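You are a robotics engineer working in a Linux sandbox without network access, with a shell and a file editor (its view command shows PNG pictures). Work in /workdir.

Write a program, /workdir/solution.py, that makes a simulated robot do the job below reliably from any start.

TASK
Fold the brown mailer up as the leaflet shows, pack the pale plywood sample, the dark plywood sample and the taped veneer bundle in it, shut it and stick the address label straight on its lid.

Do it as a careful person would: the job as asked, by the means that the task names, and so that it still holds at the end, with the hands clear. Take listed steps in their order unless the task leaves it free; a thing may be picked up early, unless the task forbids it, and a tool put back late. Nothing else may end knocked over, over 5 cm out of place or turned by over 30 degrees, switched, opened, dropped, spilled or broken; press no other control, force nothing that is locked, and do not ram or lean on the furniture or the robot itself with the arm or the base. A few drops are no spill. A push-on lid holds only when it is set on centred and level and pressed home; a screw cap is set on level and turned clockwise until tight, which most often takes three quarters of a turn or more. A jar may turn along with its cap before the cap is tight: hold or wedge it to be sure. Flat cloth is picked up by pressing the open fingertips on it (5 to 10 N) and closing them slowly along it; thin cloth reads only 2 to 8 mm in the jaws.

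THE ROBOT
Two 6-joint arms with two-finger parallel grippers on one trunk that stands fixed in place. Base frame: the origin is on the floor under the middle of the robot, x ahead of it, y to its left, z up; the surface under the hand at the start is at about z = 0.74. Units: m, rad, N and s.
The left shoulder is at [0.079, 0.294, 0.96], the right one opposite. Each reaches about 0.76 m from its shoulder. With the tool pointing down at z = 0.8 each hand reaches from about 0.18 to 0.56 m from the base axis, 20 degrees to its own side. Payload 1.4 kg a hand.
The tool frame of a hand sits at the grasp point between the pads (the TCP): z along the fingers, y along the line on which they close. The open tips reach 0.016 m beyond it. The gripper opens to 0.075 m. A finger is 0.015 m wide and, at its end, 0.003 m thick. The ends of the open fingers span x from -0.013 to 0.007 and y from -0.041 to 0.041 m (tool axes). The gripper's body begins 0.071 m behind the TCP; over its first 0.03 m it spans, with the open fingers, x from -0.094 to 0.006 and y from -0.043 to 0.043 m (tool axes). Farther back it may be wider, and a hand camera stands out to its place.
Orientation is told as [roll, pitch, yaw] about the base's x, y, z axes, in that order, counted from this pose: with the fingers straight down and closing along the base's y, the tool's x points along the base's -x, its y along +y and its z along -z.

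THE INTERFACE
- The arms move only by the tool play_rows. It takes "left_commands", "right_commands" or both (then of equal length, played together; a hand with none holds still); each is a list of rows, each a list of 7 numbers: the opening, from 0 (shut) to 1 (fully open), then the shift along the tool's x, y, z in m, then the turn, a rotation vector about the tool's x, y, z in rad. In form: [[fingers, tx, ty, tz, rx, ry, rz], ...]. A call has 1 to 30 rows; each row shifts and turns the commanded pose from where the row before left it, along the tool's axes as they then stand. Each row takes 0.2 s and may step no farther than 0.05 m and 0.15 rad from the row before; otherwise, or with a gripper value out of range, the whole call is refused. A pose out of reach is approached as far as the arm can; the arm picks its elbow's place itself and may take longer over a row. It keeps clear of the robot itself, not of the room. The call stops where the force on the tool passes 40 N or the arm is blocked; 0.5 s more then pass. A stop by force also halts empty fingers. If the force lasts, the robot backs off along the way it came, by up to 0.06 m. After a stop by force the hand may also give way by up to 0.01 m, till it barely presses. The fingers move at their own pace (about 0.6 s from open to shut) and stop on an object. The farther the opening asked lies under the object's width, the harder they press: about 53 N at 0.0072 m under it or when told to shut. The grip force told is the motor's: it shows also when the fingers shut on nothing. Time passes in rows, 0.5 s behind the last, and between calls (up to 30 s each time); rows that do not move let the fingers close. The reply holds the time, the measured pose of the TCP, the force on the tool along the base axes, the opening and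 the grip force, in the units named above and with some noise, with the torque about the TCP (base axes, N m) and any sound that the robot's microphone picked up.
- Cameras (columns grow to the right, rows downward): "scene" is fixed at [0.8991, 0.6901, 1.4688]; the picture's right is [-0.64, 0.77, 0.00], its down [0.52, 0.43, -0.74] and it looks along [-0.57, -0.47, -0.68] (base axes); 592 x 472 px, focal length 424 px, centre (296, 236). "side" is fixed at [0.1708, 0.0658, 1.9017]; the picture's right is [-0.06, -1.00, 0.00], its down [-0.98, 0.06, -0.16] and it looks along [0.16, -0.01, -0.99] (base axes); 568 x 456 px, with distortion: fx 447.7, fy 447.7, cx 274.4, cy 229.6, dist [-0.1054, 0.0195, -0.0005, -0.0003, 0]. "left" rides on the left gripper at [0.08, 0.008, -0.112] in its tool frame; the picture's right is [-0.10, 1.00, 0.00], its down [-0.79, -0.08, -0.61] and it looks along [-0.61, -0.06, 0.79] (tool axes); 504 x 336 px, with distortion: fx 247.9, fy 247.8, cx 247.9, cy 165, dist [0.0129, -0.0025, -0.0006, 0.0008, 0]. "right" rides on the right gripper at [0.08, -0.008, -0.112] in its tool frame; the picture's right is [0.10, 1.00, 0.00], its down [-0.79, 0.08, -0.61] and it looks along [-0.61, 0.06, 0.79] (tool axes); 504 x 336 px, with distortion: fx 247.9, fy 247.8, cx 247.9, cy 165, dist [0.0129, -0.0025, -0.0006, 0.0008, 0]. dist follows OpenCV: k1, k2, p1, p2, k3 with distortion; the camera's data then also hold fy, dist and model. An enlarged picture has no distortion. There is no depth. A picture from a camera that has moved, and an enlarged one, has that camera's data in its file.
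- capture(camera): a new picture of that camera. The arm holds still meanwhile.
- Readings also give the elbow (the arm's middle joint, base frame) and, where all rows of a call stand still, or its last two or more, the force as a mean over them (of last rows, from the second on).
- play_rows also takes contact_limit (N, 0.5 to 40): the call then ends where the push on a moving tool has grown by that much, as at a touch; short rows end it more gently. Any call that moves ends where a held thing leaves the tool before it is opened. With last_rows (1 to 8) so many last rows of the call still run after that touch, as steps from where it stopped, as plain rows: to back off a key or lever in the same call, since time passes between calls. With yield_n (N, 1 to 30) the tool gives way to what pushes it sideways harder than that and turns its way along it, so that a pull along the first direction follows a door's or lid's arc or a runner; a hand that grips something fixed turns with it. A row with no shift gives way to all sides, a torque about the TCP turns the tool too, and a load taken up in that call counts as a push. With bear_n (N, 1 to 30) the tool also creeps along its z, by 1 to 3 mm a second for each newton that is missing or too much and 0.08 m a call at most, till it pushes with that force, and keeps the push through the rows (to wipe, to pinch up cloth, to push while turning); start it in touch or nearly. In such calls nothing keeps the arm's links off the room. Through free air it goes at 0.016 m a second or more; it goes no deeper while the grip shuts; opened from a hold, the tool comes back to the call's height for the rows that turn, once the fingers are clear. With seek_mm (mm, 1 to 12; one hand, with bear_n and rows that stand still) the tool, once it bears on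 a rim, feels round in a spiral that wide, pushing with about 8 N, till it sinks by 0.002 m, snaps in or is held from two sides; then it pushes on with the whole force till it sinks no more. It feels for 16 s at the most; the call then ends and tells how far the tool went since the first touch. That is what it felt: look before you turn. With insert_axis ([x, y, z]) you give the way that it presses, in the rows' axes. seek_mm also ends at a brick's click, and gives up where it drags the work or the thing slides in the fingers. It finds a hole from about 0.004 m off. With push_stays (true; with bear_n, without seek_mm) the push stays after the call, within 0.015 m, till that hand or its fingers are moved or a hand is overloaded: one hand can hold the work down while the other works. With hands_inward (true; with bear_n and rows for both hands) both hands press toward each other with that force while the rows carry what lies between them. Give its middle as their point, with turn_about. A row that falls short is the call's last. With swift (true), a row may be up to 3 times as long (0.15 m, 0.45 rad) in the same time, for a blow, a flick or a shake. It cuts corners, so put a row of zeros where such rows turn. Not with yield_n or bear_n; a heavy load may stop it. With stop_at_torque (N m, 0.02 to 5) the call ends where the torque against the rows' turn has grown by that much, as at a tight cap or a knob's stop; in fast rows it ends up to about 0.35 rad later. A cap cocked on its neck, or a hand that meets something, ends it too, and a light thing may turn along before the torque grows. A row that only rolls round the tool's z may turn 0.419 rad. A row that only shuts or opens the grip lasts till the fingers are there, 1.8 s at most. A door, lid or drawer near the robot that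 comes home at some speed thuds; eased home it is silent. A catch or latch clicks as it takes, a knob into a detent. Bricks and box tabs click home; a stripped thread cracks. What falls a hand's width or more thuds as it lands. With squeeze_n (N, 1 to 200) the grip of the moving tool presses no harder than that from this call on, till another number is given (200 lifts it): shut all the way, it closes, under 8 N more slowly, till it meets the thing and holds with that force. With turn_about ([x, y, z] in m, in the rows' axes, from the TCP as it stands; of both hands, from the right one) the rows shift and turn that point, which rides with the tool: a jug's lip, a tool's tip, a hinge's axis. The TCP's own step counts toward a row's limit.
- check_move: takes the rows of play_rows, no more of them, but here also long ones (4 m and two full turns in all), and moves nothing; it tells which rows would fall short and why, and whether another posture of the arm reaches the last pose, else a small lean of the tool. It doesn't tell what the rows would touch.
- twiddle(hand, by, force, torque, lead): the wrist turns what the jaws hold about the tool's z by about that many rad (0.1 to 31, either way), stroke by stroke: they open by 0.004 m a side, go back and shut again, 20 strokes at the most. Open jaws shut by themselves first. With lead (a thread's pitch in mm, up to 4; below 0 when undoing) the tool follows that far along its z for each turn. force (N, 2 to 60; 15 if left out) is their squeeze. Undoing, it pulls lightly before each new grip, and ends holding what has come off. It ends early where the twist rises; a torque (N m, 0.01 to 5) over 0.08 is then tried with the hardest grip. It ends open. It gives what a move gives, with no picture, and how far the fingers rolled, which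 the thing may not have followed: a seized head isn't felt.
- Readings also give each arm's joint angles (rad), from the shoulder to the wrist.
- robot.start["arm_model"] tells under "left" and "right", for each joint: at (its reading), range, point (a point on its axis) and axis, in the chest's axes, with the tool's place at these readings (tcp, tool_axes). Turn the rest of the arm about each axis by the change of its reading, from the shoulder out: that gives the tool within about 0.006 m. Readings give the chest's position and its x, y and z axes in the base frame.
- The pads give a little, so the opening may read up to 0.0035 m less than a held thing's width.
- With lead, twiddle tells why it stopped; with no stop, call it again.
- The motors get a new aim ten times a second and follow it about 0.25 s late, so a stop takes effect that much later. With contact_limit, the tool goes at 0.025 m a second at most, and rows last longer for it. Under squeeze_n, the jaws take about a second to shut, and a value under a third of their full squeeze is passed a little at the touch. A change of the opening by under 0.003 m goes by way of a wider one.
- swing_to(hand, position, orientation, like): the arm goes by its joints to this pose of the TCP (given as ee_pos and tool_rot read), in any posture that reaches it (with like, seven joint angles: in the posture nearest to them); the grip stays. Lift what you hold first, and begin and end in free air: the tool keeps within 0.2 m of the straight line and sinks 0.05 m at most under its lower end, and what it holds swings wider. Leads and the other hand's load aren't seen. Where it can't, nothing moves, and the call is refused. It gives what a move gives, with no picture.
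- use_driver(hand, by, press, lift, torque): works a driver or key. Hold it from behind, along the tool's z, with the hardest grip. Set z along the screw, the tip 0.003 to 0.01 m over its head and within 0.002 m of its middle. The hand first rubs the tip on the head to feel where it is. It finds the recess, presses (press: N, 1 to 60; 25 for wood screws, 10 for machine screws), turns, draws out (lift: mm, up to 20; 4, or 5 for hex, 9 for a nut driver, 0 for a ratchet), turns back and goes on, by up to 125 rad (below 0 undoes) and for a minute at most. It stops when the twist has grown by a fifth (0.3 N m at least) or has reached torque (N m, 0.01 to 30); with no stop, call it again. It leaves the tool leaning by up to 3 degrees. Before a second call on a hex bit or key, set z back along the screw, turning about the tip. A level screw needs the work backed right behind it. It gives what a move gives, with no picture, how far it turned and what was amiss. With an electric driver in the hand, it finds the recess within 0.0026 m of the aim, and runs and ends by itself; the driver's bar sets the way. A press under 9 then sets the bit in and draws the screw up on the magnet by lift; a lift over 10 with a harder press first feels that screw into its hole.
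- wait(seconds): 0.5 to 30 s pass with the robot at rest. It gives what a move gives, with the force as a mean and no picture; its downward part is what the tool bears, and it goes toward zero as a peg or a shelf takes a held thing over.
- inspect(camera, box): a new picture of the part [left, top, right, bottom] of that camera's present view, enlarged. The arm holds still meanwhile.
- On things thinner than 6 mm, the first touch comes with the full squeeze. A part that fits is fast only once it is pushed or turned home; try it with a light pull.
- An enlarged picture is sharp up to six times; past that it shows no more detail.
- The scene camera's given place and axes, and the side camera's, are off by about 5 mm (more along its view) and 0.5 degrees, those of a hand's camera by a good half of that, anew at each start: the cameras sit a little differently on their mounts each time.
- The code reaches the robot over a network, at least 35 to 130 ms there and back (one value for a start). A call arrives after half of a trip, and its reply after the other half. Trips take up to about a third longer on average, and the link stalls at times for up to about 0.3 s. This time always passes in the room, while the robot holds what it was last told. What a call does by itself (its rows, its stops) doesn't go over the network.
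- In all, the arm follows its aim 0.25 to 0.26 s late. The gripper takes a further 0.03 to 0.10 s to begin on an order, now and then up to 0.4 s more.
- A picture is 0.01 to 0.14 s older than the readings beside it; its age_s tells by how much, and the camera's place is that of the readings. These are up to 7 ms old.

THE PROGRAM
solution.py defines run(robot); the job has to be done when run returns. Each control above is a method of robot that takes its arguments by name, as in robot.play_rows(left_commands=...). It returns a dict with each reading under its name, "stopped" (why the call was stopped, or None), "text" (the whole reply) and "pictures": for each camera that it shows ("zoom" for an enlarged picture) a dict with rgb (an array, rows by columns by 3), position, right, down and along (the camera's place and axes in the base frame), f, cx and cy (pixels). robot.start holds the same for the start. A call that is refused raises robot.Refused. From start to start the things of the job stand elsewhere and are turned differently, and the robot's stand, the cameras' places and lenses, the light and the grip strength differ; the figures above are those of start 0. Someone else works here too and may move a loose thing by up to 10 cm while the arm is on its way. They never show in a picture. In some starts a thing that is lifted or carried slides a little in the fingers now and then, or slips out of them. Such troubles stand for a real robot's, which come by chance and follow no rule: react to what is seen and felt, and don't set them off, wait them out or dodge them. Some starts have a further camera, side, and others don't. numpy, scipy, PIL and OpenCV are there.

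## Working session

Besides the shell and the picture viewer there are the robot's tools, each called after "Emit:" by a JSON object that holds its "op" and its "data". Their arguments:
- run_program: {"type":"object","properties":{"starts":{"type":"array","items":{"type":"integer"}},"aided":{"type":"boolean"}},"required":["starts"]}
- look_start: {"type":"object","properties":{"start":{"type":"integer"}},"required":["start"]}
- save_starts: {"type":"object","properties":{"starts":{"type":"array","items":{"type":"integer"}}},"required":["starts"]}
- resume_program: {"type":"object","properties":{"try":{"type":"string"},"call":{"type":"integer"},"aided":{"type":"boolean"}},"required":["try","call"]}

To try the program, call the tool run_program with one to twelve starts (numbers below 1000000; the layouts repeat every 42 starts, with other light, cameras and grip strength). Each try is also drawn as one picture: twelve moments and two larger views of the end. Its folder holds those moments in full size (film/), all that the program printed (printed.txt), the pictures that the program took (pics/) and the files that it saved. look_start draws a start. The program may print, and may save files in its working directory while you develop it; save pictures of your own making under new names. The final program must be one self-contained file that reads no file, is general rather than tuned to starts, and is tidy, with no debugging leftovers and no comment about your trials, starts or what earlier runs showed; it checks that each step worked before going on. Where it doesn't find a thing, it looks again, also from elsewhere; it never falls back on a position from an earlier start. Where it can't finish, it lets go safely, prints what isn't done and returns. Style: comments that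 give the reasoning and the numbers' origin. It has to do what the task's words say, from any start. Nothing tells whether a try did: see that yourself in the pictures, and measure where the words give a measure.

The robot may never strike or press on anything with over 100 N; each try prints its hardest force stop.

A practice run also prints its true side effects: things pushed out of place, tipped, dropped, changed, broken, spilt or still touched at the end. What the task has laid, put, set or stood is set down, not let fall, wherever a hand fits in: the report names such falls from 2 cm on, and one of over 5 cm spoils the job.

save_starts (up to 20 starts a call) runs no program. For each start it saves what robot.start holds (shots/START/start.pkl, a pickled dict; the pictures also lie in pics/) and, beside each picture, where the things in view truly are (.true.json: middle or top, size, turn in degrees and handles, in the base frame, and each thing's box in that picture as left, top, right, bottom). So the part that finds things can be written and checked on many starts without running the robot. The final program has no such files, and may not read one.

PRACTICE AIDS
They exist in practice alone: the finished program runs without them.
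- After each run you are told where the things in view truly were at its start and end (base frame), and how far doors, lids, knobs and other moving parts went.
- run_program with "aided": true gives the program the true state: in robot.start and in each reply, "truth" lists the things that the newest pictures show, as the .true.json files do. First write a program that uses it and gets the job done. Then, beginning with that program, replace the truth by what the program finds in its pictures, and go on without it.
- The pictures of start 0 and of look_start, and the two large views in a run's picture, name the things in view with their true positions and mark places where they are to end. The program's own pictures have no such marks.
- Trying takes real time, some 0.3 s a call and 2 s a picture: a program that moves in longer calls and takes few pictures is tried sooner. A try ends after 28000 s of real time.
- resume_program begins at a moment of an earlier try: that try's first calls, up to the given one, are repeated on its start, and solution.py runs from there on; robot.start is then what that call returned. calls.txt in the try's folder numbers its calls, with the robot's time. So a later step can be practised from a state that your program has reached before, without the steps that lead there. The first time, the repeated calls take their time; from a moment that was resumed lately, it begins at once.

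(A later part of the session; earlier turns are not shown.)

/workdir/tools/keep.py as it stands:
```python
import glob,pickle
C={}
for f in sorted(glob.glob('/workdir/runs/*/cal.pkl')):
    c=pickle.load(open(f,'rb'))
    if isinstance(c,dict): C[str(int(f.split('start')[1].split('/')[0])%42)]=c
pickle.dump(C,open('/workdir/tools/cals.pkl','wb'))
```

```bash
        self.shift = rig.to_base(goal.p) - self.p
        self.turn = logm(self.R.T @ rig.axes @ goal.R)
        self.push = rig.axes @ goal.force - start["force"]

    def rows(self, step, turn):
        return int(np.ceil(max(norm(self.shift) / step, norm(self.turn) / turn, norm(self.push) / 5) - 1e-3))

    def state(self, share, before):
        """The arm's state after this share of the stretch; before is its state a row earlier."""
        start, goal = self.start, self.goal
        R = self.R @ expm(self.turn * share)
        q, margin = self.arm.solve(self.p + self.shift * share - R @ goal.point, R, before["q"])
        if margin < -0.03:
            raise Trouble("a goal is out of reach")
        p, R, points, axes = fk(self.arm.hand, q)
        force = start["force"] + self.push * share
        jacobian = np.cross(axes, p + R @ (start["point"] + (goal.point - start["point"]) * share) - points)
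        torque = jacobian @ force / 1000
        # The robot takes an arm for blocked when it lags about 115 mm, so the command leads by 92 mm at the most.
        torque *= min(1, 92 / (norm(torque * (1 / SERVO + GIVE) @ jacobian) + 1e-6))
        play = np.clip(before["play"] + 2 * (q - before["q"]), -FRICTION, FRICTION)
        command = q + play + before["trim"] + torque * (1 / SERVO + GIVE)
        return dict(q=q, command=np.clip(command, LIMITS[:, 0] + 0.01, LIMITS[:, 1] - 0.01), play=play,
                    bend=torque * GIVE, trim=before["trim"], force=force, point=goal.point,
                    jaws=start["jaws"] + (goal.jaws - start["jaws"]) * share)


E
cat > tidy/t1_mailer.py <<'E'
# ======================================================================================================================
# The mailer
# ======================================================================================================================

def mirrored(half):
    return half + [(-x, y) for x, y in half[::-1]]


def side_panels(side, sign):
    """The panels that the right side ("r", 1) and the left side ("l", -1) each have."""
    def panel(parent, crease, outline):
        return parent, (sign * crease, 0), (sign, 0), [(sign * x, y) for x, y in outline]

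    ear = [(100, 66), (154.6, 66), (158.6, 70), (158.6, 107.6), (133.4, 121.2), (100, 123.6)]
    return {
        side + "fe": panel("fw", 100, [(x, -y) for x, y in ear]),
        side + "be": panel("bw", 100, ear),
        side + "ow": panel("base", 103.3, [(103.3, -63.2), (166.3, -63.2), (166.3, 63.2), (103.3, 63.2)]),
        side + "wt": panel(side + "ow", 166.3, [(166.3, -59), (173.1, -59), (173.1, 59), (166.3, 59)]),
        side + "iw": panel(side + "wt", 173.1, [(173.1, -58.8), (235.8, -56.2), (235.8, 56.2), (173.1, 58.8)]),
        side + "lw": panel("l", 92, [(92, 238.8), (147, 220), (147, 178.8), (132.6, 155.6), (120.6, 140.8),
                                     (110.6, 133.6), (100.6, 129.6), (92, 128.4)]),
    }


# The die cut, as measured on the flat blank; the card is 3 mm thick. For each panel: the panel that it hangs on, a
# point of the crease between them, the direction from there into the panel, and its outline.
# fw is the front wall, bw the back wall, l the lid and tf its tuck flap. After r or l for the side, fe and be are the
# front and back ear, ow, wt and iw the outer wall, wall top and inner wall, and lw is the lid's wing.
TUCK_CORNER = [(65.2 + 23 * np.cos(a), 280.2 + 23 * np.sin(a)) for a in rad(np.linspace(0, 90, 4))]
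PANELS = {
    "base": (None, None, None, mirrored([(103.3, -61.5), (103.3, 61.5)])),
    "fw": ("base", (0, -61.5), (0, -1),
           mirrored([(0, -114.6), (7.8, -117.8), (11, -125.6), (101.2, -125.6), (101.2, -61.5)])[:-1]),
    "bw": ("base", (0, 61.5), (0, 1), mirrored([(101.2, 61.5), (101.2, 124.3)])),
    "l": ("bw", (0, 124.3), (0, 1), mirrored([(93.4, 124.3), (93.4, 244.2)])),
    "tf": ("l", (0, 244.2), (0, 1), mirrored([(88.2, 244.2)] + TUCK_CORNER)),
    **side_panels("r", 1),
    **side_panels("l", -1),
}

# A crease is a spring that yields when it is bent far; its stiffness (N m per rad) goes with its length.
STIFFNESS = {"fw": 0.45, "bw": 0.5, "l": 0.45, "tf": 0.43, "fe": 0.145, "be": 0.145, "ow": 0.3, "wt": 0.3, "iw": 0.3,
             "lw": 0.27}


def moment(name, angle, rest):
    """The moment (N mm) that holds a crease at this angle; it yields once it is 10 + 0.36 * angle from its rest."""
    stiffness = STIFFNESS.get(name) or STIFFNESS[name[1:]]
    return 1000 * stiffness * rad(max(0, min(angle - rest, 0.36 * angle + 10)))


def sprung(angle):
    """Where a crease comes to rest after it has been held at this angle: to stand upright it must go to some 145."""
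    return max(0, min(0.6 * angle, 0.75 * (angle - 18)))


def sign_of(name):
    return 1 if name[0] == "r" else -1


def bent(angles, **changes):
    return dict(angles, **changes)


def fold(angles):
    """For each panel, the rotation and shift that take its flat points to where they are at these angles."""
    return folded(tuple(angles.items()))


@lru_cache(4096)
def folded(angle_items):
    angles, placed = dict(angle_items), {}
    for name, (parent, crease, outward, _) in PANELS.items():
        if parent is None:  # the lid's weight can tip the base up about its back crease, by the angle "tilt"
            R, hinge = rot(-X, angles.get("tilt", 0)), array([0, 61.5, 1.5])
            placed[name] = R, hinge - R @ hinge
        else:
            R, hinge = rot([outward[1], -outward[0], 0], angles.get(name, 0)), array([*crease, 1.5])
            R_parent, shift = placed[parent]
            placed[name] = R_parent @ R, R_parent @ (hinge - R @ hinge) + shift
    return placed


def on_panel(angles, name, x, y, z=1.5):
    """Where a point of the flat blank is at these angles; z is 0 on the outer face and 3 on the inner one."""
    R, shift = fold(angles)[name]
    return R @ array([x, y, z]) + shift


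class Hinge:
    """The crease of a panel, abreast of the panel's point x, y, with polar coordinates round it."""

    def __init__(self, angles, name, x, y):
        parent, crease, outward, _ = PANELS[name]
        R, shift = fold(angles)[parent]
        self.name = name
        self.radius = (array([x, y]) - crease) @ outward
        self.centre = R @ [*(array([x, y]) - self.radius * array(outward)), 1.5] + shift
        self.flat, self.normal = R @ [*outward, 0], R[:, 2]

    def outward(self, angle):
        return self.flat * np.cos(rad(angle)) + self.normal * np.sin(rad(angle))

    def at(self, angle, radius, off):
        """The point at this radius that lies off mm from the outer face of the panel, when it has this angle."""
        return self.centre + radius * self.outward(angle) - (off + 1.5) * self.outward(angle + 90)

    def polar(self, p, off):
        """The inverse of at: the angle and the radius."""
        along, up = (p - self.centre) @ self.flat, (p - self.centre) @ self.normal
        radius = np.hypot(along, up)
        angle = deg(np.arctan2(up, along) + np.arcsin(min(1, (off + 1.5) / radius)))
        return (angle + 90) % 360 - 90, radius


E
cat > tidy/t2_plan.py <<'E'
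# ======================================================================================================================
# Room for the hands
# ======================================================================================================================

# An arm is a set of balls, sized after the task's figures for the gripper and its camera.
# A finger: x and z in the tool frame and the radius, which is half its thickness there.
FINGER = array([(x, z, radius) for z, radius, xs in (
    (6, 2, (5, -9)), (-4, 2.7, (4, -7, -16)), (-14, 3.7, (3, -10, -22)), (-27, 6.3, (1, -14, -28)),
    (-41, 9.5, (-2, -20, -36)), (-55, 11.5, (-5, -28, -52, -76))) for x in xs])
# The gripper's slide, its motor and the camera on its stalk: x, y, z and radius.
BODY = array([(x, y, -76, 14) for x in (-80, -56, -32, -8) for y in (-31, 0, 31)]
             + [(-44, 0, z, 32) for z in (-108, -140, -172)]
             + [(82, 0, -114, 22), (50, 0, -121, 12), (20, 0, -125, 12)], float)
WRIST_MOTOR = array([[45], [68]])  # mm along the fifth axis
ON_FOREARM, ON_UPPER_ARM = np.linspace(0, 1, 6)[:, None], array([[0.5], [0.75]])  # shares of these links
RADIUS = np.r_[FINGER[:, 2], FINGER[:, 2], BODY[:, 3], [34] * 2, [38] * 8].astype(np.float32)
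BEHIND = TIP[2] - np.r_[FINGER[:, 1], FINGER[:, 1], BODY[:, 2], [-180] * 2, [-250] * 8]  # how far behind the tips
BULK = BEHIND > 50
# The clearance that each ball wants. The tips are known best; the rest may be turned by 6 degrees about them.
WANTED = np.clip(0.11 * BEHIND, 1, 20).astype(np.float32)
# The shut fingers (x, y, z, radius): all of them, and their ends with the very tips.
SHUT = array([(x, side * radius, z, radius) for x, z, radius in FINGER for side in (1, -1)])
ENDS = array([(x, side * radius, z, radius) for x, z, radius in [(5, 13.5, 1.4), (-2, 13.5, 1.4), *FINGER[:14]]
              for side in (1, -1)], np.float32)


def balls(hand, q, jaws):
    """The centres of the balls in the base frame, for joint angles q[..., 6]."""
    p, R, points, axes = fk(hand, q)
    fingers = [np.c_[FINGER[:, 0], side * (jaws / 2 + FINGER[:, 2]), FINGER[:, 1]] for side in (1, -1)]
    upper, elbow, lower, wrist = (points[..., i:i + 1, :] for i in (1, 2, 3, 4))
    return np.concatenate([p[..., None, :] + np.vstack([*fingers, BODY[:, :3]]) @ np.swapaxes(R, -1, -2),
                           wrist - hand * WRIST_MOTOR * axes[..., 4:5, :],
                           elbow + ON_FOREARM * (lower - elbow),
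                           upper + ON_UPPER_ARM * (elbow - upper)], -2).astype(np.float32)


class Block:
    """An upright box in the base frame, given by its centre, its yaw and half its sides."""

    def __init__(self, centre, yaw, half):
        self.centre, self.half = array(centre, np.float32), array(half, np.float32)
        self.R = rot(Z, yaw).astype(np.float32)

    def away(self, P):
        return norm(np.maximum(np.abs((P - self.centre) @ self.R) - self.half, 0), axis=-1)


def half_planes(outline):
    """The outward normals of an outline's convex hull, and how far each side is from the origin."""
    hull = cv2.convexHull(array(outline, np.float32))[:, 0]
    sides = np.roll(hull, -1, 0) - hull
    normals = sides[:, ::-1] * [1, -1] / norm(sides, axis=1)[:, None]
    return normals.astype(np.float32), (normals * hull).sum(1).astype(np.float32)


HULLS = {name: half_planes(panel[3]) for name, panel in PANELS.items()}
CHEST = Block([0, 0, 885], 0, [180, 420, 60])  # the plate that the arms stand on


def distances(rig, P, angles):
    """How far the points P are from the table, from each block and from each panel."""
    found = {"table": P[..., 2] - TABLE, **{name: block.away(P) for name, block in rig.blocks.items()}}
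    columns = P.reshape(-1, 3).T
    for name, (R, shift) in fold(angles).items():
        normals, reach = HULLS[name]
        planes = rig.axes @ R @ np.c_[np.r_[normals.T, [0 * reach]], Z]  # the panel's sides, then its middle plane
        levels = rig.to_base(shift) @ planes + [*reach, 1.5]
        beyond = planes.T.astype(np.float32) @ columns - levels.astype(np.float32)[:, None]
        found[name] = (np.sqrt(np.maximum(beyond[:-1].max(0), 0) ** 2 + beyond[-1] ** 2) - 1.5).reshape(P.shape[:-1])
    return found


def room(rig, B, angles, touch=(), wanted=WANTED):
    """The least clearance of each set of balls B, as a share of what is wanted.

    touch maps the name of a panel or block to the length of the fingers' ends that may touch it.
    """
    gaps = distances(rig, B, angles)
    for name in gaps.keys() & touch:
        gaps[name][..., BEHIND < touch[name]] = 999
    return ((np.minimum.reduce(list(gaps.values())) - RADIUS) / wanted).min(-1)


def off_chest(hand, q, jaws):
    """Like room, for the robot's chest. The robot guards that by its own readings, so q is as read."""
    return ((CHEST.away(balls(hand, q, jaws)) - RADIUS) / WANTED)[..., BEHIND < 200].min(-1)


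def apart(B, other, part=BULK):
    """The gap between each arm B[k] and the other arm."""
    if not B.size:
        return np.zeros(B.shape[:-2])
    B, other = B[..., part, :], other[part]
    squares = (B * B).sum(-1)[..., None] + (other * other).sum(-1) - 2 * B @ other.T
    return (np.sqrt(np.maximum(squares, 0)) - RADIUS[part, None] - RADIUS[part]).min((-1, -2))


# Costs are squares of "what is missing / what can be borne", so that 1 is a mild fault and 10 a real risk.

def shortfall(value, wanted, bearable):
    return (np.maximum(wanted - value, 0) / bearable) ** 2


def cramp(share):
    """The cost of having this share of the wanted clearance."""
    return np.where(share < 0.3, np.inf, shortfall(share, 1.3, 0.5))


def crowd(gap):
    """The cost of this gap between the arms. The robot guards the commanded poses, which lead by centimetres."""
    return np.where(gap < 25, np.inf, shortfall(gap, 70, 25))


def rate(rig, hand, P, Rs, jaws, angles, touch=()):
    """Joint angles, balls and cost of poses with the finger tips at P; the cost is infinite where the arm can't be."""
    cal = rig.arm[hand].cal
    Rs = rig.axes @ Rs
    Q, margin = ik(hand, rig.origin + P @ rig.axes.T - Rs @ TIP - cal[SHIFT], Rs)
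    readings = Q - cal[ZEROS]
    margin = deg(np.minimum(to_limits(readings), margin + 0.05))
    B, cost = np.zeros((len(Q), len(RADIUS), 3), np.float32), np.full(len(Q), np.inf)
    ok = margin > 4
    if ok.any():  # pressing takes the wrist's command up to 18 degrees beyond its posture
        B[ok] = balls(hand, Q[ok], jaws) + cal[SHIFT].astype(np.float32)
        cost[ok] = cramp(room(rig, B[ok], angles, touch)) + shortfall(margin[ok], 18, 10)
    near_chest = (cost < np.inf) & (B[:, BEHIND < 200, 0].min(-1, initial=999) < 250)
    if near_chest.any():
        cost[near_chest] += cramp(off_chest(hand, readings[near_chest], jaws))
    return Q, B, cost


def rate_goals(rig, hand, goals, angles, touch=()):
    P, Rs = array([goal.tips() for goal in goals]), array([goal.R for goal in goals])
    return rate(rig, hand, P, Rs, goals[0].jaws, angles, touch)


def rate_ways(rig, hand, ways, cost, touches):
    """Adds to the cost of each way, which is a list of goals; touches tells for each moment what may be touched."""
    cost = array(cost, float)
    for goals, touch in zip(zip(*ways), touches):
        cost = cost + rate_goals(rig, hand, goals, rig.angles, touch)[2]
    return cost


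# ======================================================================================================================
# Planning a step: a list of stages, the poses that a hand may have at each, and the cheapest chain of them
# ======================================================================================================================

# Tool axes that point anywhere from down to nearly level, some 12 degrees apart.
POSES = array([aim(tilt, azimuth, roll) for tilt in range(0, 85, 12)
               for azimuth in np.arange(0, 360, 360 / max(1, round(30 * np.sin(rad(tilt)))))
               for roll in range(0, 360, 15)])


class Stage:
    """The shut finger tips are at p, in any of the POSES, while the creases have these angles.

    liking gives a further cost for tool axes. A fresh stage needn't be near the one before.
    """

    jaws = 0
    fresh = False

    def __init__(self, p, angles, touch=(), liking=None):
        self.p, self.angles, self.touch, self.liking = array(p, float), angles, touch, liking

    def place(self, Rs):
        """The place of the tips and the further cost, for each of these tool axes."""
        return self.p + 0 * Rs[:, 0], self.liking(Rs) if self.liking else np.zeros(len(Rs))

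    def poses(self, rig, hand):
        Rs = POSES[ik(hand, rig.to_base(self.p) - rig.axes @ POSES @ TIP, rig.axes @ POSES)[1] > 0]
        P, cost = self.place(Rs) if len(Rs) else (Rs[:, 0], array([]))
        return P, Rs, cost


class Contact(Stage):
    """The shut fingers lie against a panel's outer face at its point x, y, or gap short of it.

    They may touch with their flank, as long as that keeps the tips within 13 mm of the face.
    """

    def __init__(self, name, x, y, angles, gap=0):
        self.R, shift = fold(angles)[name]
        self.name, self.spot, self.normal, self.gap = name, array([x, y, 0]), self.R[:, 2], gap
        super().__init__(self.R @ self.spot + shift, angles, {name: 60})

    def standoff(self, Rs):
        """How far the tips are from the face when the fingers touch it."""
        P = (self.spot + (ENDS[:, :3] - TIP) @ np.swapaxes(self.R.T @ Rs, 1, 2)).astype(np.float32).reshape(-1, 3)
        radii = np.tile(ENDS[:, 3], len(Rs))
        normals, reach = HULLS[self.name]
        over_panel = (normals @ P[:, :2].T - reach[:, None]).max(0) < radii
        return np.where(over_panel, P[:, 2] + radii, 0).reshape(len(Rs), -1).max(1, initial=0)

    def place(self, Rs):
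        off = self.standoff(Rs)
        return self.p - (off + self.gap)[:, None] * self.normal, np.where(off < 13, shortfall(4, off, 3.9), np.inf)


class Posed(Stage):
    """A stage of a step that has a few fixed ways of being done; there is a goal and a cost for each way."""

    def __init__(self, goals, angles, touch=(), cost=0):
        super().__init__(goals[0].p, angles, touch)
        self.goals, self.jaws, self.cost = goals, goals[0].jaws, cost + np.zeros(len(goals))

    def poses(self, rig, hand):
        return array([goal.tips() for goal in self.goals]), array([goal.R for goal in self.goals]), self.cost


class Plan:
    """The hand that works and its goal at each stage, and the goal with which the other hand holds the mailer."""

    def __init__(self, cost=np.inf, hand=None, stages=(), goals=(), holder=None):
        self.cost, self.hand, self.stages, self.goals, self.holder = cost, hand, stages, goals, holder


def choices(rig, hand, stages):
    """For each stage: this hand's 400 best goals, their balls and cost, and the cost of coming from each goal before.

    None if the hand has no goal at some stage.
    """
    found, before = [], None
    for stage in stages:
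        P, Rs, liking = stage.poses(rig, hand)
        index = np.flatnonzero(liking < np.inf)
        Q, B, cost = rate(rig, hand, P[index], Rs[index], stage.jaws, stage.angles, stage.touch)
        cost += liking[index]
        best = np.argsort(cost)[:min(400, (cost < np.inf).sum())]
        if not len(best):
            return None
        index, wrists = index[best], Q[best, 3:]
        goals = [stage.goals[i] if isinstance(stage, Posed) else Goal(P[i], Rs[i]) for i in index]
        if before is None:
            moves = None
        elif stage.fresh:
            moves = np.zeros((len(before[0]), len(index)))
        else:
            if isinstance(stage, Posed):  # the hand keeps to one way
                moves = np.where(before[0][:, None] == index, 0, np.inf)
            else:  # it turns little between stages, since its tips would slip on the card
                turn = deg(np.arccos(np.clip((before[1].reshape(-1, 9) @ Rs[index].reshape(-1, 9).T - 1) / 2, -1, 1)))
                moves = np.where(turn < 33, turn / 30 + (turn / 25) ** 2, np.inf)
            swing = np.abs(before[2][:, None] - wrists).max(-1)  # the wrist mustn't flip on the way
            moves += np.where(swing < 1.2, shortfall(0.4, swing, 0.25), np.inf)
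        found.append((goals, B[best], cost[best], moves))
        before = index, Rs[index], wrists
    return found


def chain(options, other=None):
    """The cheapest way through the choices (Viterbi), clear of the other arm's balls: its cost and its goals."""
    total, origins = None, []
    for _, B, cost, moves in options:
        if moves is not None:
            arrivals = total[:, None] + moves
            origins.append(arrivals.argmin(0))
            cost = cost + arrivals.min(0)
        total = cost.copy()
        if other is not None:
            ok = total < np.inf
            total[ok] += crowd(apart(B[ok], other))
    way = [total.argmin()]
    for origin in origins[::-1]:
        way.append(origin[way[-1]])
    return total.min(), [option[0][i] for option, i in zip(options, way[::-1])]


def plan_solo(rig, stages):
    """The best plan for one hand alone."""
    best = Plan()
    for hand in NAME:
        options = choices(rig, hand, stages)
        if options:
            cost, goals = chain(options)
            if cost < best.cost:
                best = Plan(cost, hand, stages, goals)
    return best


def plan_team(rig, stages, holds, best=Plan()):
    """The best plan in which the other hand holds the mailer, which is too light to stay put; or else `best`.

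    holds(rig, hand, stages) lists the ways to hold as (cost, goal, balls), the cheapest first.
    """
    for hand in NAME:
        options = choices(rig, hand, stages)
        unhindered = chain(options)[0] if options else np.inf
        if unhindered >= best.cost:
            continue
        for hold_cost, holder, B in holds(rig, -hand, stages):
            if hold_cost + unhindered >= best.cost:
                break
            cost, goals = chain(options, B)
            if hold_cost + cost < best.cost:
                best = Plan(hold_cost + cost, hand, stages, goals, holder)
    return best


def all_angles(stages):
    return list({str(stage.angles): stage.angles for stage in stages}.values())


# Where the open finger tips may press on the base (3 mm of card and half a tip), and how they may lean.
SPOTS = array([(x, y, 4.5) for x in (-66, -44, -22, 0, 22, 44, 66) for y in (-44, -22, 0, 22, 33, 44)])
LEANS = array([aim(tilt, azimuth, roll) for tilt in (0, 14, 26, 36, 46, 52) for azimuth in range(0, 360, 15)
               for roll in (0, 180) if tilt or not roll])


def by_pressing(liking):
    """Holds in which the parted finger tips press on the base; liking(P, jaws) is the cost of places and openings."""
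    def holds(rig, hand, stages):
        states = sorted(all_angles(stages), key=lambda angles: -sum(angles.values()))
        # A folded ear may swing 20 degrees farther in.
        states.append({name: a + 20 * (name[1:] in ("fe", "be") and a > 45) for name, a in states[0].items()})
        worker = array([rig.to_base(stage.p) for stage in stages], np.float32)
        P, Rs = np.repeat(SPOTS, len(LEANS), 0), np.tile(LEANS, (len(SPOTS), 1, 1))
        found = []
        for jaws in (40, 56, 72):
            _, B, cost = rate(rig, hand, P, Rs, jaws, states[0], {"base": 20})
            cost += liking(P, jaws) + (1 + Rs[:, 2, 2]) * 8
            ok = np.flatnonzero(cost < np.inf)
            to_worker = (norm(B[ok][:, BULK, None] - worker, axis=-1).min(-1) - RADIUS[BULK]).min(-1)
            cost[ok] += shortfall(to_worker, 110, 25)
            ok = ok[np.argsort(cost[ok])[:500]]
            worst = np.max([cramp(room(rig, B[ok], angles, {"base": 20})) for angles in states], 0)
            found += [(cost[i] + 2 * w, Goal(P[i], Rs[i], jaws), B[i]) for i, w in zip(ok, worst) if w < np.inf]
        unlike = []
        for hold in sorted(found, key=lambda hold: hold[0]):
            if all(np.abs(hold[2] - other[2])[BEHIND < 200].max() > 45 for other in unlike):
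                unlike.append(hold)
            if len(unlike) == 40:
                break
        return unlike

    return holds


class Handle:
    """A grip from above on the front wall or a back ear, by which its wall is set to the angles `up`.

    The grip is at the panel's point x, y; the hand leans in the panel's plane and has its camera on this side.
    """

    def __init__(self, name, up, x, y, lean, camera):
        self.name, self.up, self.x, self.y, self.lean, self.camera = name, up, x, y, lean, camera
        self.wall = "fw" if name == "fw" else "bw"

    def goal(self, angles, jaws=0, back=0, force=(0, 0, 0)):
        outward = -1 if self.name == "fw" else 1
        panel, shift = fold(angles)[self.name]
        R = rot(panel[:, 2], np.sign(self.x) * self.lean) @ frame(-outward * panel[:, 1], self.camera * panel[:, 0])
        goal = Goal(panel @ [self.x, outward * self.y, 1.5] + shift - back * R[:, 2], R, jaws, force)
        goal.handle = self
        return goal

    def eased(self, angles):
        """Three sets of angles through which the wall is let back to where it will rest."""
        top = bent(angles, **self.up)
        if self.name == "fw":
            return [bent(top, fw=min(top["fw"], max(angles["fw"], 87)))] * 3
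        return [bent(top, bw=a) for a in np.linspace(top["bw"], max(angles["bw"], sprung(top["bw"])), 3)]

    def path(self, angles, jaws=3):
        """Pairs of goal and angles: above the grip, at it, up with the wall in steps of 18 degrees, and twice away."""
        count = int(abs(self.up[self.wall] - angles[self.wall]) / 18) + 1
        first, *rising = [bent(angles, **{k: angles[k] + (a - angles[k]) * i / count for k, a in self.up.items()})
                          for i in range(count + 1)]
        return ([(self.goal(first, 28, back), first) for back in (55, 0)]
                + [(self.goal(state, jaws), state) for state in rising]
                + [(self.goal(state, 28, 55), state) for state in self.eased(angles)[::2]])


def handle_stages(angles, name, up):
    """The stages of taking a handle. Grips are some 25 mm below the upper edge, and upright hands are liked best."""
    if name == "fw":
        spots = [(x, 98, abs(x) / 40 - 0.8) for x in (-62, -32, 32, 62)]
        leans, upright = range(-50, 51, 10), 0
    else:
        spots = [(sign_of(name) * x, y, cost) for x, y, cost in ((132, 98, 0), (142, 96, 0.2), (143, 83, 0.5))]
        leans, upright = range(-130, 31, 5), (angles["bw"] + up["bw"]) / 2 - 90
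    paths, costs = zip(*[(Handle(name, up, x, y, lean, camera).path(angles), cost + ((lean - upright) / 40) ** 2)
                         for x, y, cost in spots for lean in leans for camera in (1, -1) if abs(lean - upright) < 60])
    return [Posed([path[i][0] for path in paths], state, {name: 60}, array(costs) / len(paths[0]))
            for i, (_, state) in enumerate(paths[0])]


def by_handle(name, up):
    """Holds in which a hand grips a Handle."""
    def holds(rig, hand, stages):
        own = handle_stages(rig.angles, name, up)
        rated = [rate_goals(rig, hand, stage.goals, stage.angles, stage.touch) for stage in own]
        worst = np.max([cost for _, _, cost in rated], 0)
        ok = np.flatnonzero(worst < np.inf)
        if not len(ok):
            return []
        _, B, cost = rated[-3]  # with the wall up
        for angles in all_angles(stages):
            cost[ok] = np.maximum(cost[ok], cramp(room(rig, B[ok], bent(angles, **up), {name: 60})))
        cost += worst + own[0].cost * len(own)
        return [(cost[i], own[-3].goals[i], B[i]) for i in np.argsort(cost)[:30] if cost[i] < np.inf]

    return holds


def front_up(angle=87):
    """The front wall as a handle. Beyond 88 degrees the lower edges of its ears jam on the base."""
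    return "fw", {"fw": angle, "tilt": 0}


def back_up(ear, angle):
    """A folded back ear as a handle for the back wall."""
    return ear, {"bw": angle, ear: 88}


# ======================================================================================================================
# Travelling through free air
# ======================================================================================================================

def travel(rig, hand, goal, jaws=None, load=0):
    """Takes a hand to a goal or posture: straight by the joints if that is clear, else by one or two other postures.

    load is the radius of what the hand carries.
    """
    arm, other = rig.arm[hand], rig.balls(-hand)
    jaws = arm.jaws if jaws is None else jaws
    start, end = arm.q, rig.solve(hand, goal)[0] if isinstance(goal, Goal) else goal
    shares = np.linspace(0, 1, 17)[1:-1, None]
    random = np.random.default_rng(0)

    def clearance(Q):
        widest = max(jaws, arm.jaws)
        B = arm.balls_at(Q, widest)
        least = np.minimum.reduce([room(rig, B, rig.angles, wanted=np.maximum(WANTED, for_tips)),
                                   off_chest(hand, Q, widest), (apart(B, other, BEHIND > 15) - 10) / 45])
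        if load:
            p, R, _, _ = fk(hand, Q + arm.cal[ZEROS])
            gaps = distances(rig, (p + R @ TIP + arm.cal[SHIFT]).astype(np.float32), rig.angles)
            least = np.minimum(least, (np.minimum.reduce(list(gaps.values())) - load) / 10)
        return least

    def is_clear(q0, q1, at_q0=2, at_q1=2):
        """Near an end that has less room than is enough, the way only has to gain room as it leaves that end."""
        gain = enough * 2.5 * np.abs(q1 - q0).max(-1)
        needed = np.minimum(np.minimum(at_q0 - 0.1 + shares * gain, at_q1 - 0.1 + (1 - shares) * gain), enough)
        return (clearance(q0 + shares[..., None] * (q1 - q0)) >= needed).all(0)

    def detour():
        """Random postures round the straight way, mostly above it; the shortest clear way through them."""
        V = start + random.random((500, 1)) * (end - start)
        V = V + random.normal(0, 1, (500, 6)) * random.uniform(0.1, 0.7, (500, 1)) - [0, 0.2, 0.2, 0, 0, 0]
        V = np.clip(V, LIMITS[:, 0] + 0.1, LIMITS[:, 1] - 0.1)
        V = V[clearance(V) > enough][:160]
        firsts, lasts = np.flatnonzero(is_clear(start, V, at_start)), np.flatnonzero(is_clear(V, end, 2, at_end))
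        pairs = sorted((norm(start - V[i]) + norm(V[i] - V[j]) + norm(V[j] - end) + 0.3 * (i != j), i, j)
                       for i in firsts for j in lasts)
        return next(([V[i], V[j], end] for _, i, j in pairs[:150] if i == j or is_clear(V[[i]], V[[j]])[0]), None)

    # A moving arm cuts corners, so even its tips want 9 mm. Less room is taken only where there is no more.
    for enough, for_tips in [(2.6, 9)] * rig.wary + [(1.6, 9), (1.1, 9), (0.7, 9), (0.7, 1)]:
        at_start, at_end = clearance(array([start, end]))
        way = [end] if is_clear(start[None], end[None], at_start, at_end)[0] else detour()
        if way:
            break
    else:
        raise Blocked(f"the {NAME[hand]} hand finds no clear way")
    rig.go_by_joints({hand: way}, jaws)
    if arm.astray or np.abs(arm.measured - arm.q).max() > 0.025:  # twice what friction leaves
        rig.anchor(hand)


def in_turn(rig):
    """The order in which the hands leave: the upper one first, but before that an arm in the other's parking place."""
    return sorted(NAME, key=lambda hand: (apart(balls(hand, WATCH, 75), rig.balls(-hand), BEHIND > 15) < 80,
                                          -rig.at(hand)[2]))


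def park(rig, *hands):
    """Takes the hands to where their cameras watch the mailer."""
    for hand in hands or in_turn(rig):
        arm = rig.arm[hand]
        if np.abs(arm.q - WATCH).max() > 0.001:
            travel(rig, hand, WATCH, 0 if rig.label_plan and hand == RIGHT else 75)
        if arm.astray or np.abs(arm.measured - arm.q).max() > 0.02:
            rig.anchor(hand)


def make_room_for(rig, hand):
    """The other hand gets out of the way of one that works alone."""
    if np.abs(rig.arm[-hand].q - AWAY).max() > 0.001:
        travel(rig, -hand, AWAY, 75)


def backed(rig, hand, goal, far):
    """The goal drawn back along the fingers, or more upward and homeward where the arm can't follow that."""
    home = rig.axes.T @ unit((shoulder(hand) - rig.origin) * [1, 1, 0])
    back = -goal.R[:, 2]
    ways = [goal.by(*far * unit(direction)) for direction in (back, Z + back, Z, Z + 0.5 * home, Z + home)]
    return max(ways, key=lambda way: min(0.05, rig.solve(hand, way)[1]))


E
cat /tmp/o29.txt /tmp/o25.txt; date
```

```text
start 29 time 1105 cpu 59
END None [1, 1, 1, 1, 1, 1, 1, 1, 1, 1, 1, 1, 1, 1, 1, 1, 1, 1, 1] 58

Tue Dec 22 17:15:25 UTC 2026
```

```bash
cd /workdir; ls; ls tidy src tools; wc -l tidy/* src/*; cat tools/mk.py
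```

```text
pics
runs
shots
solution.py
src
start0
tidy
tools
view
src:
built_x20.py
built_x21.py
dev.py
end.py
end_v1.py
end_v2.py
end_v3.py
end_v4.py
end_v5.py
end_v6.py
end_v7.py
fit.py
geo.py
kin.py
lib.py
lib_v1.py
lib_v3.py
ops.py
ops_v1.py
ops_v10.py
ops_v11.py
ops_v12.py
ops_v13.py
ops_v2.py
ops_v3.py
ops_v4.py
ops_v5.py
ops_v6.py
ops_v7.py
ops_v8.py
ops_v9.py
plan.py
plan_v1.py
plan_v2.py
plan_v3.py
see.py
vis.py
x0.py
x1.py
x10.py
x11.py
x12.py
x13.py
x14.py
x15.py
x16.py
x17.py
x18.py
x19.py
x2.py
x20.py
x21.py
x22.py
x3.py
x4.py
x5.py
x6.py
x7.py
x8.py
x9.py
xc.py
xt.py

tidy:
t0_arm.py
t1_mailer.py
t2_plan.py

tools:
brief.sh
cal.py
cal2.py
cal3.py
cals.pkl
csim.py
design.py
dry.py
fb.py
fing.py
keep.py
last.sh
lay.py
layouts.pkl
looks.py
maps.py
mk.py
mock.py
o.py
off.py
parts.py
pl.py
plan.py
pnp.pkl
poses.npy
r.py
rec.py
refit.py
s58.py
ser.py
sub.py
summ.py
sweep.sh
t1.py
tab.py
truths.pkl
vz.py
   534 tidy/t0_arm.py
   116 tidy/t1_mailer.py
   503 tidy/t2_plan.py
  1443 src/built_x20.py
  1462 src/built_x21.py
   115 src/dev.py
   160 src/end.py
    91 src/end_v1.py
    97 src/end_v2.py
   115 src/end_v3.py
   119 src/end_v4.py
   134 src/end_v5.py
   158 src/end_v6.py
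   160 src/end_v7.py
   124 src/fit.py
    31 src/geo.py
    26 src/kin.py
   205 src/lib.py
   126 src/lib_v1.py
   170 src/lib_v3.py
   404 src/ops.py
    30 src/ops_v1.py
   376 src/ops_v10.py
   383 src/ops_v11.py
   390 src/ops_v12.py
   404 src/ops_v13.py
   100 src/ops_v2.py
   108 src/ops_v3.py
   237 src/ops_v4.py
   253 src/ops_v5.py
   273 src/ops_v6.py
   299 src/ops_v7.py
   356 src/ops_v8.py
   366 src/ops_v9.py
   182 src/plan.py
   151 src/plan_v1.py
   175 src/plan_v2.py
   181 src/plan_v3.py
    87 src/see.py
   123 src/vis.py
    47 src/x0.py
    41 src/x1.py
    54 src/x10.py
    51 src/x11.py
    23 src/x12.py
    60 src/x13.py
   106 src/x14.py
   113 src/x15.py
   115 src/x16.py
   136 src/x17.py
   138 src/x18.py
   137 src/x19.py
    19 src/x2.py
   144 src/x20.py
   147 src/x21.py
   147 src/x22.py
    21 src/x3.py
    22 src/x4.py
    21 src/x5.py
    18 src/x6.py
    47 src/x7.py
    50 src/x8.py
    52 src/x9.py
    15 src/xc.py
    12 src/xt.py
 12503 total
# mk.py EXP [RUN CALL]: builds solution.py from lib.py + geo.py + ops.py + EXP; with RUN CALL embeds the commanded state at that call
import sys,pickle,glob,base64
exec(open("/workdir/tools/keep.py").read())
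pre='CMD=None\nCALS=%r\n'%({k:{h:c.tolist() for h,c in v.items()} for k,v in pickle.load(open('/workdir/tools/cals.pkl','rb')).items()},)
if len(sys.argv)>2:
    d=sorted(glob.glob(f'/workdir/runs/{sys.argv[2]}*'))[0]; n=int(sys.argv[3])
    t=float([l for l in open(d+'/calls.txt') if l.split()[0]==str(n)][0].split()[1])
    f=open(d+'/rec.pkl','rb'); best=None
    try:
        while 1:
            r=pickle.load(f)
            if r[2]['t']<=t+0.06: best=r
    except EOFError: pass
    print('resume after',best[0],best[2]['t']); pre+='import pickle,base64\nCMD=pickle.loads(base64.b64decode(%r))\n'%base64.b64encode(pickle.dumps(best[1]))
open('/workdir/solution.py','w').write(''.join(open(f'/workdir/src/{n}.py').read() for n in('lib','geo','vis','plan','see','fit','ops','end',sys.argv[1])))
```

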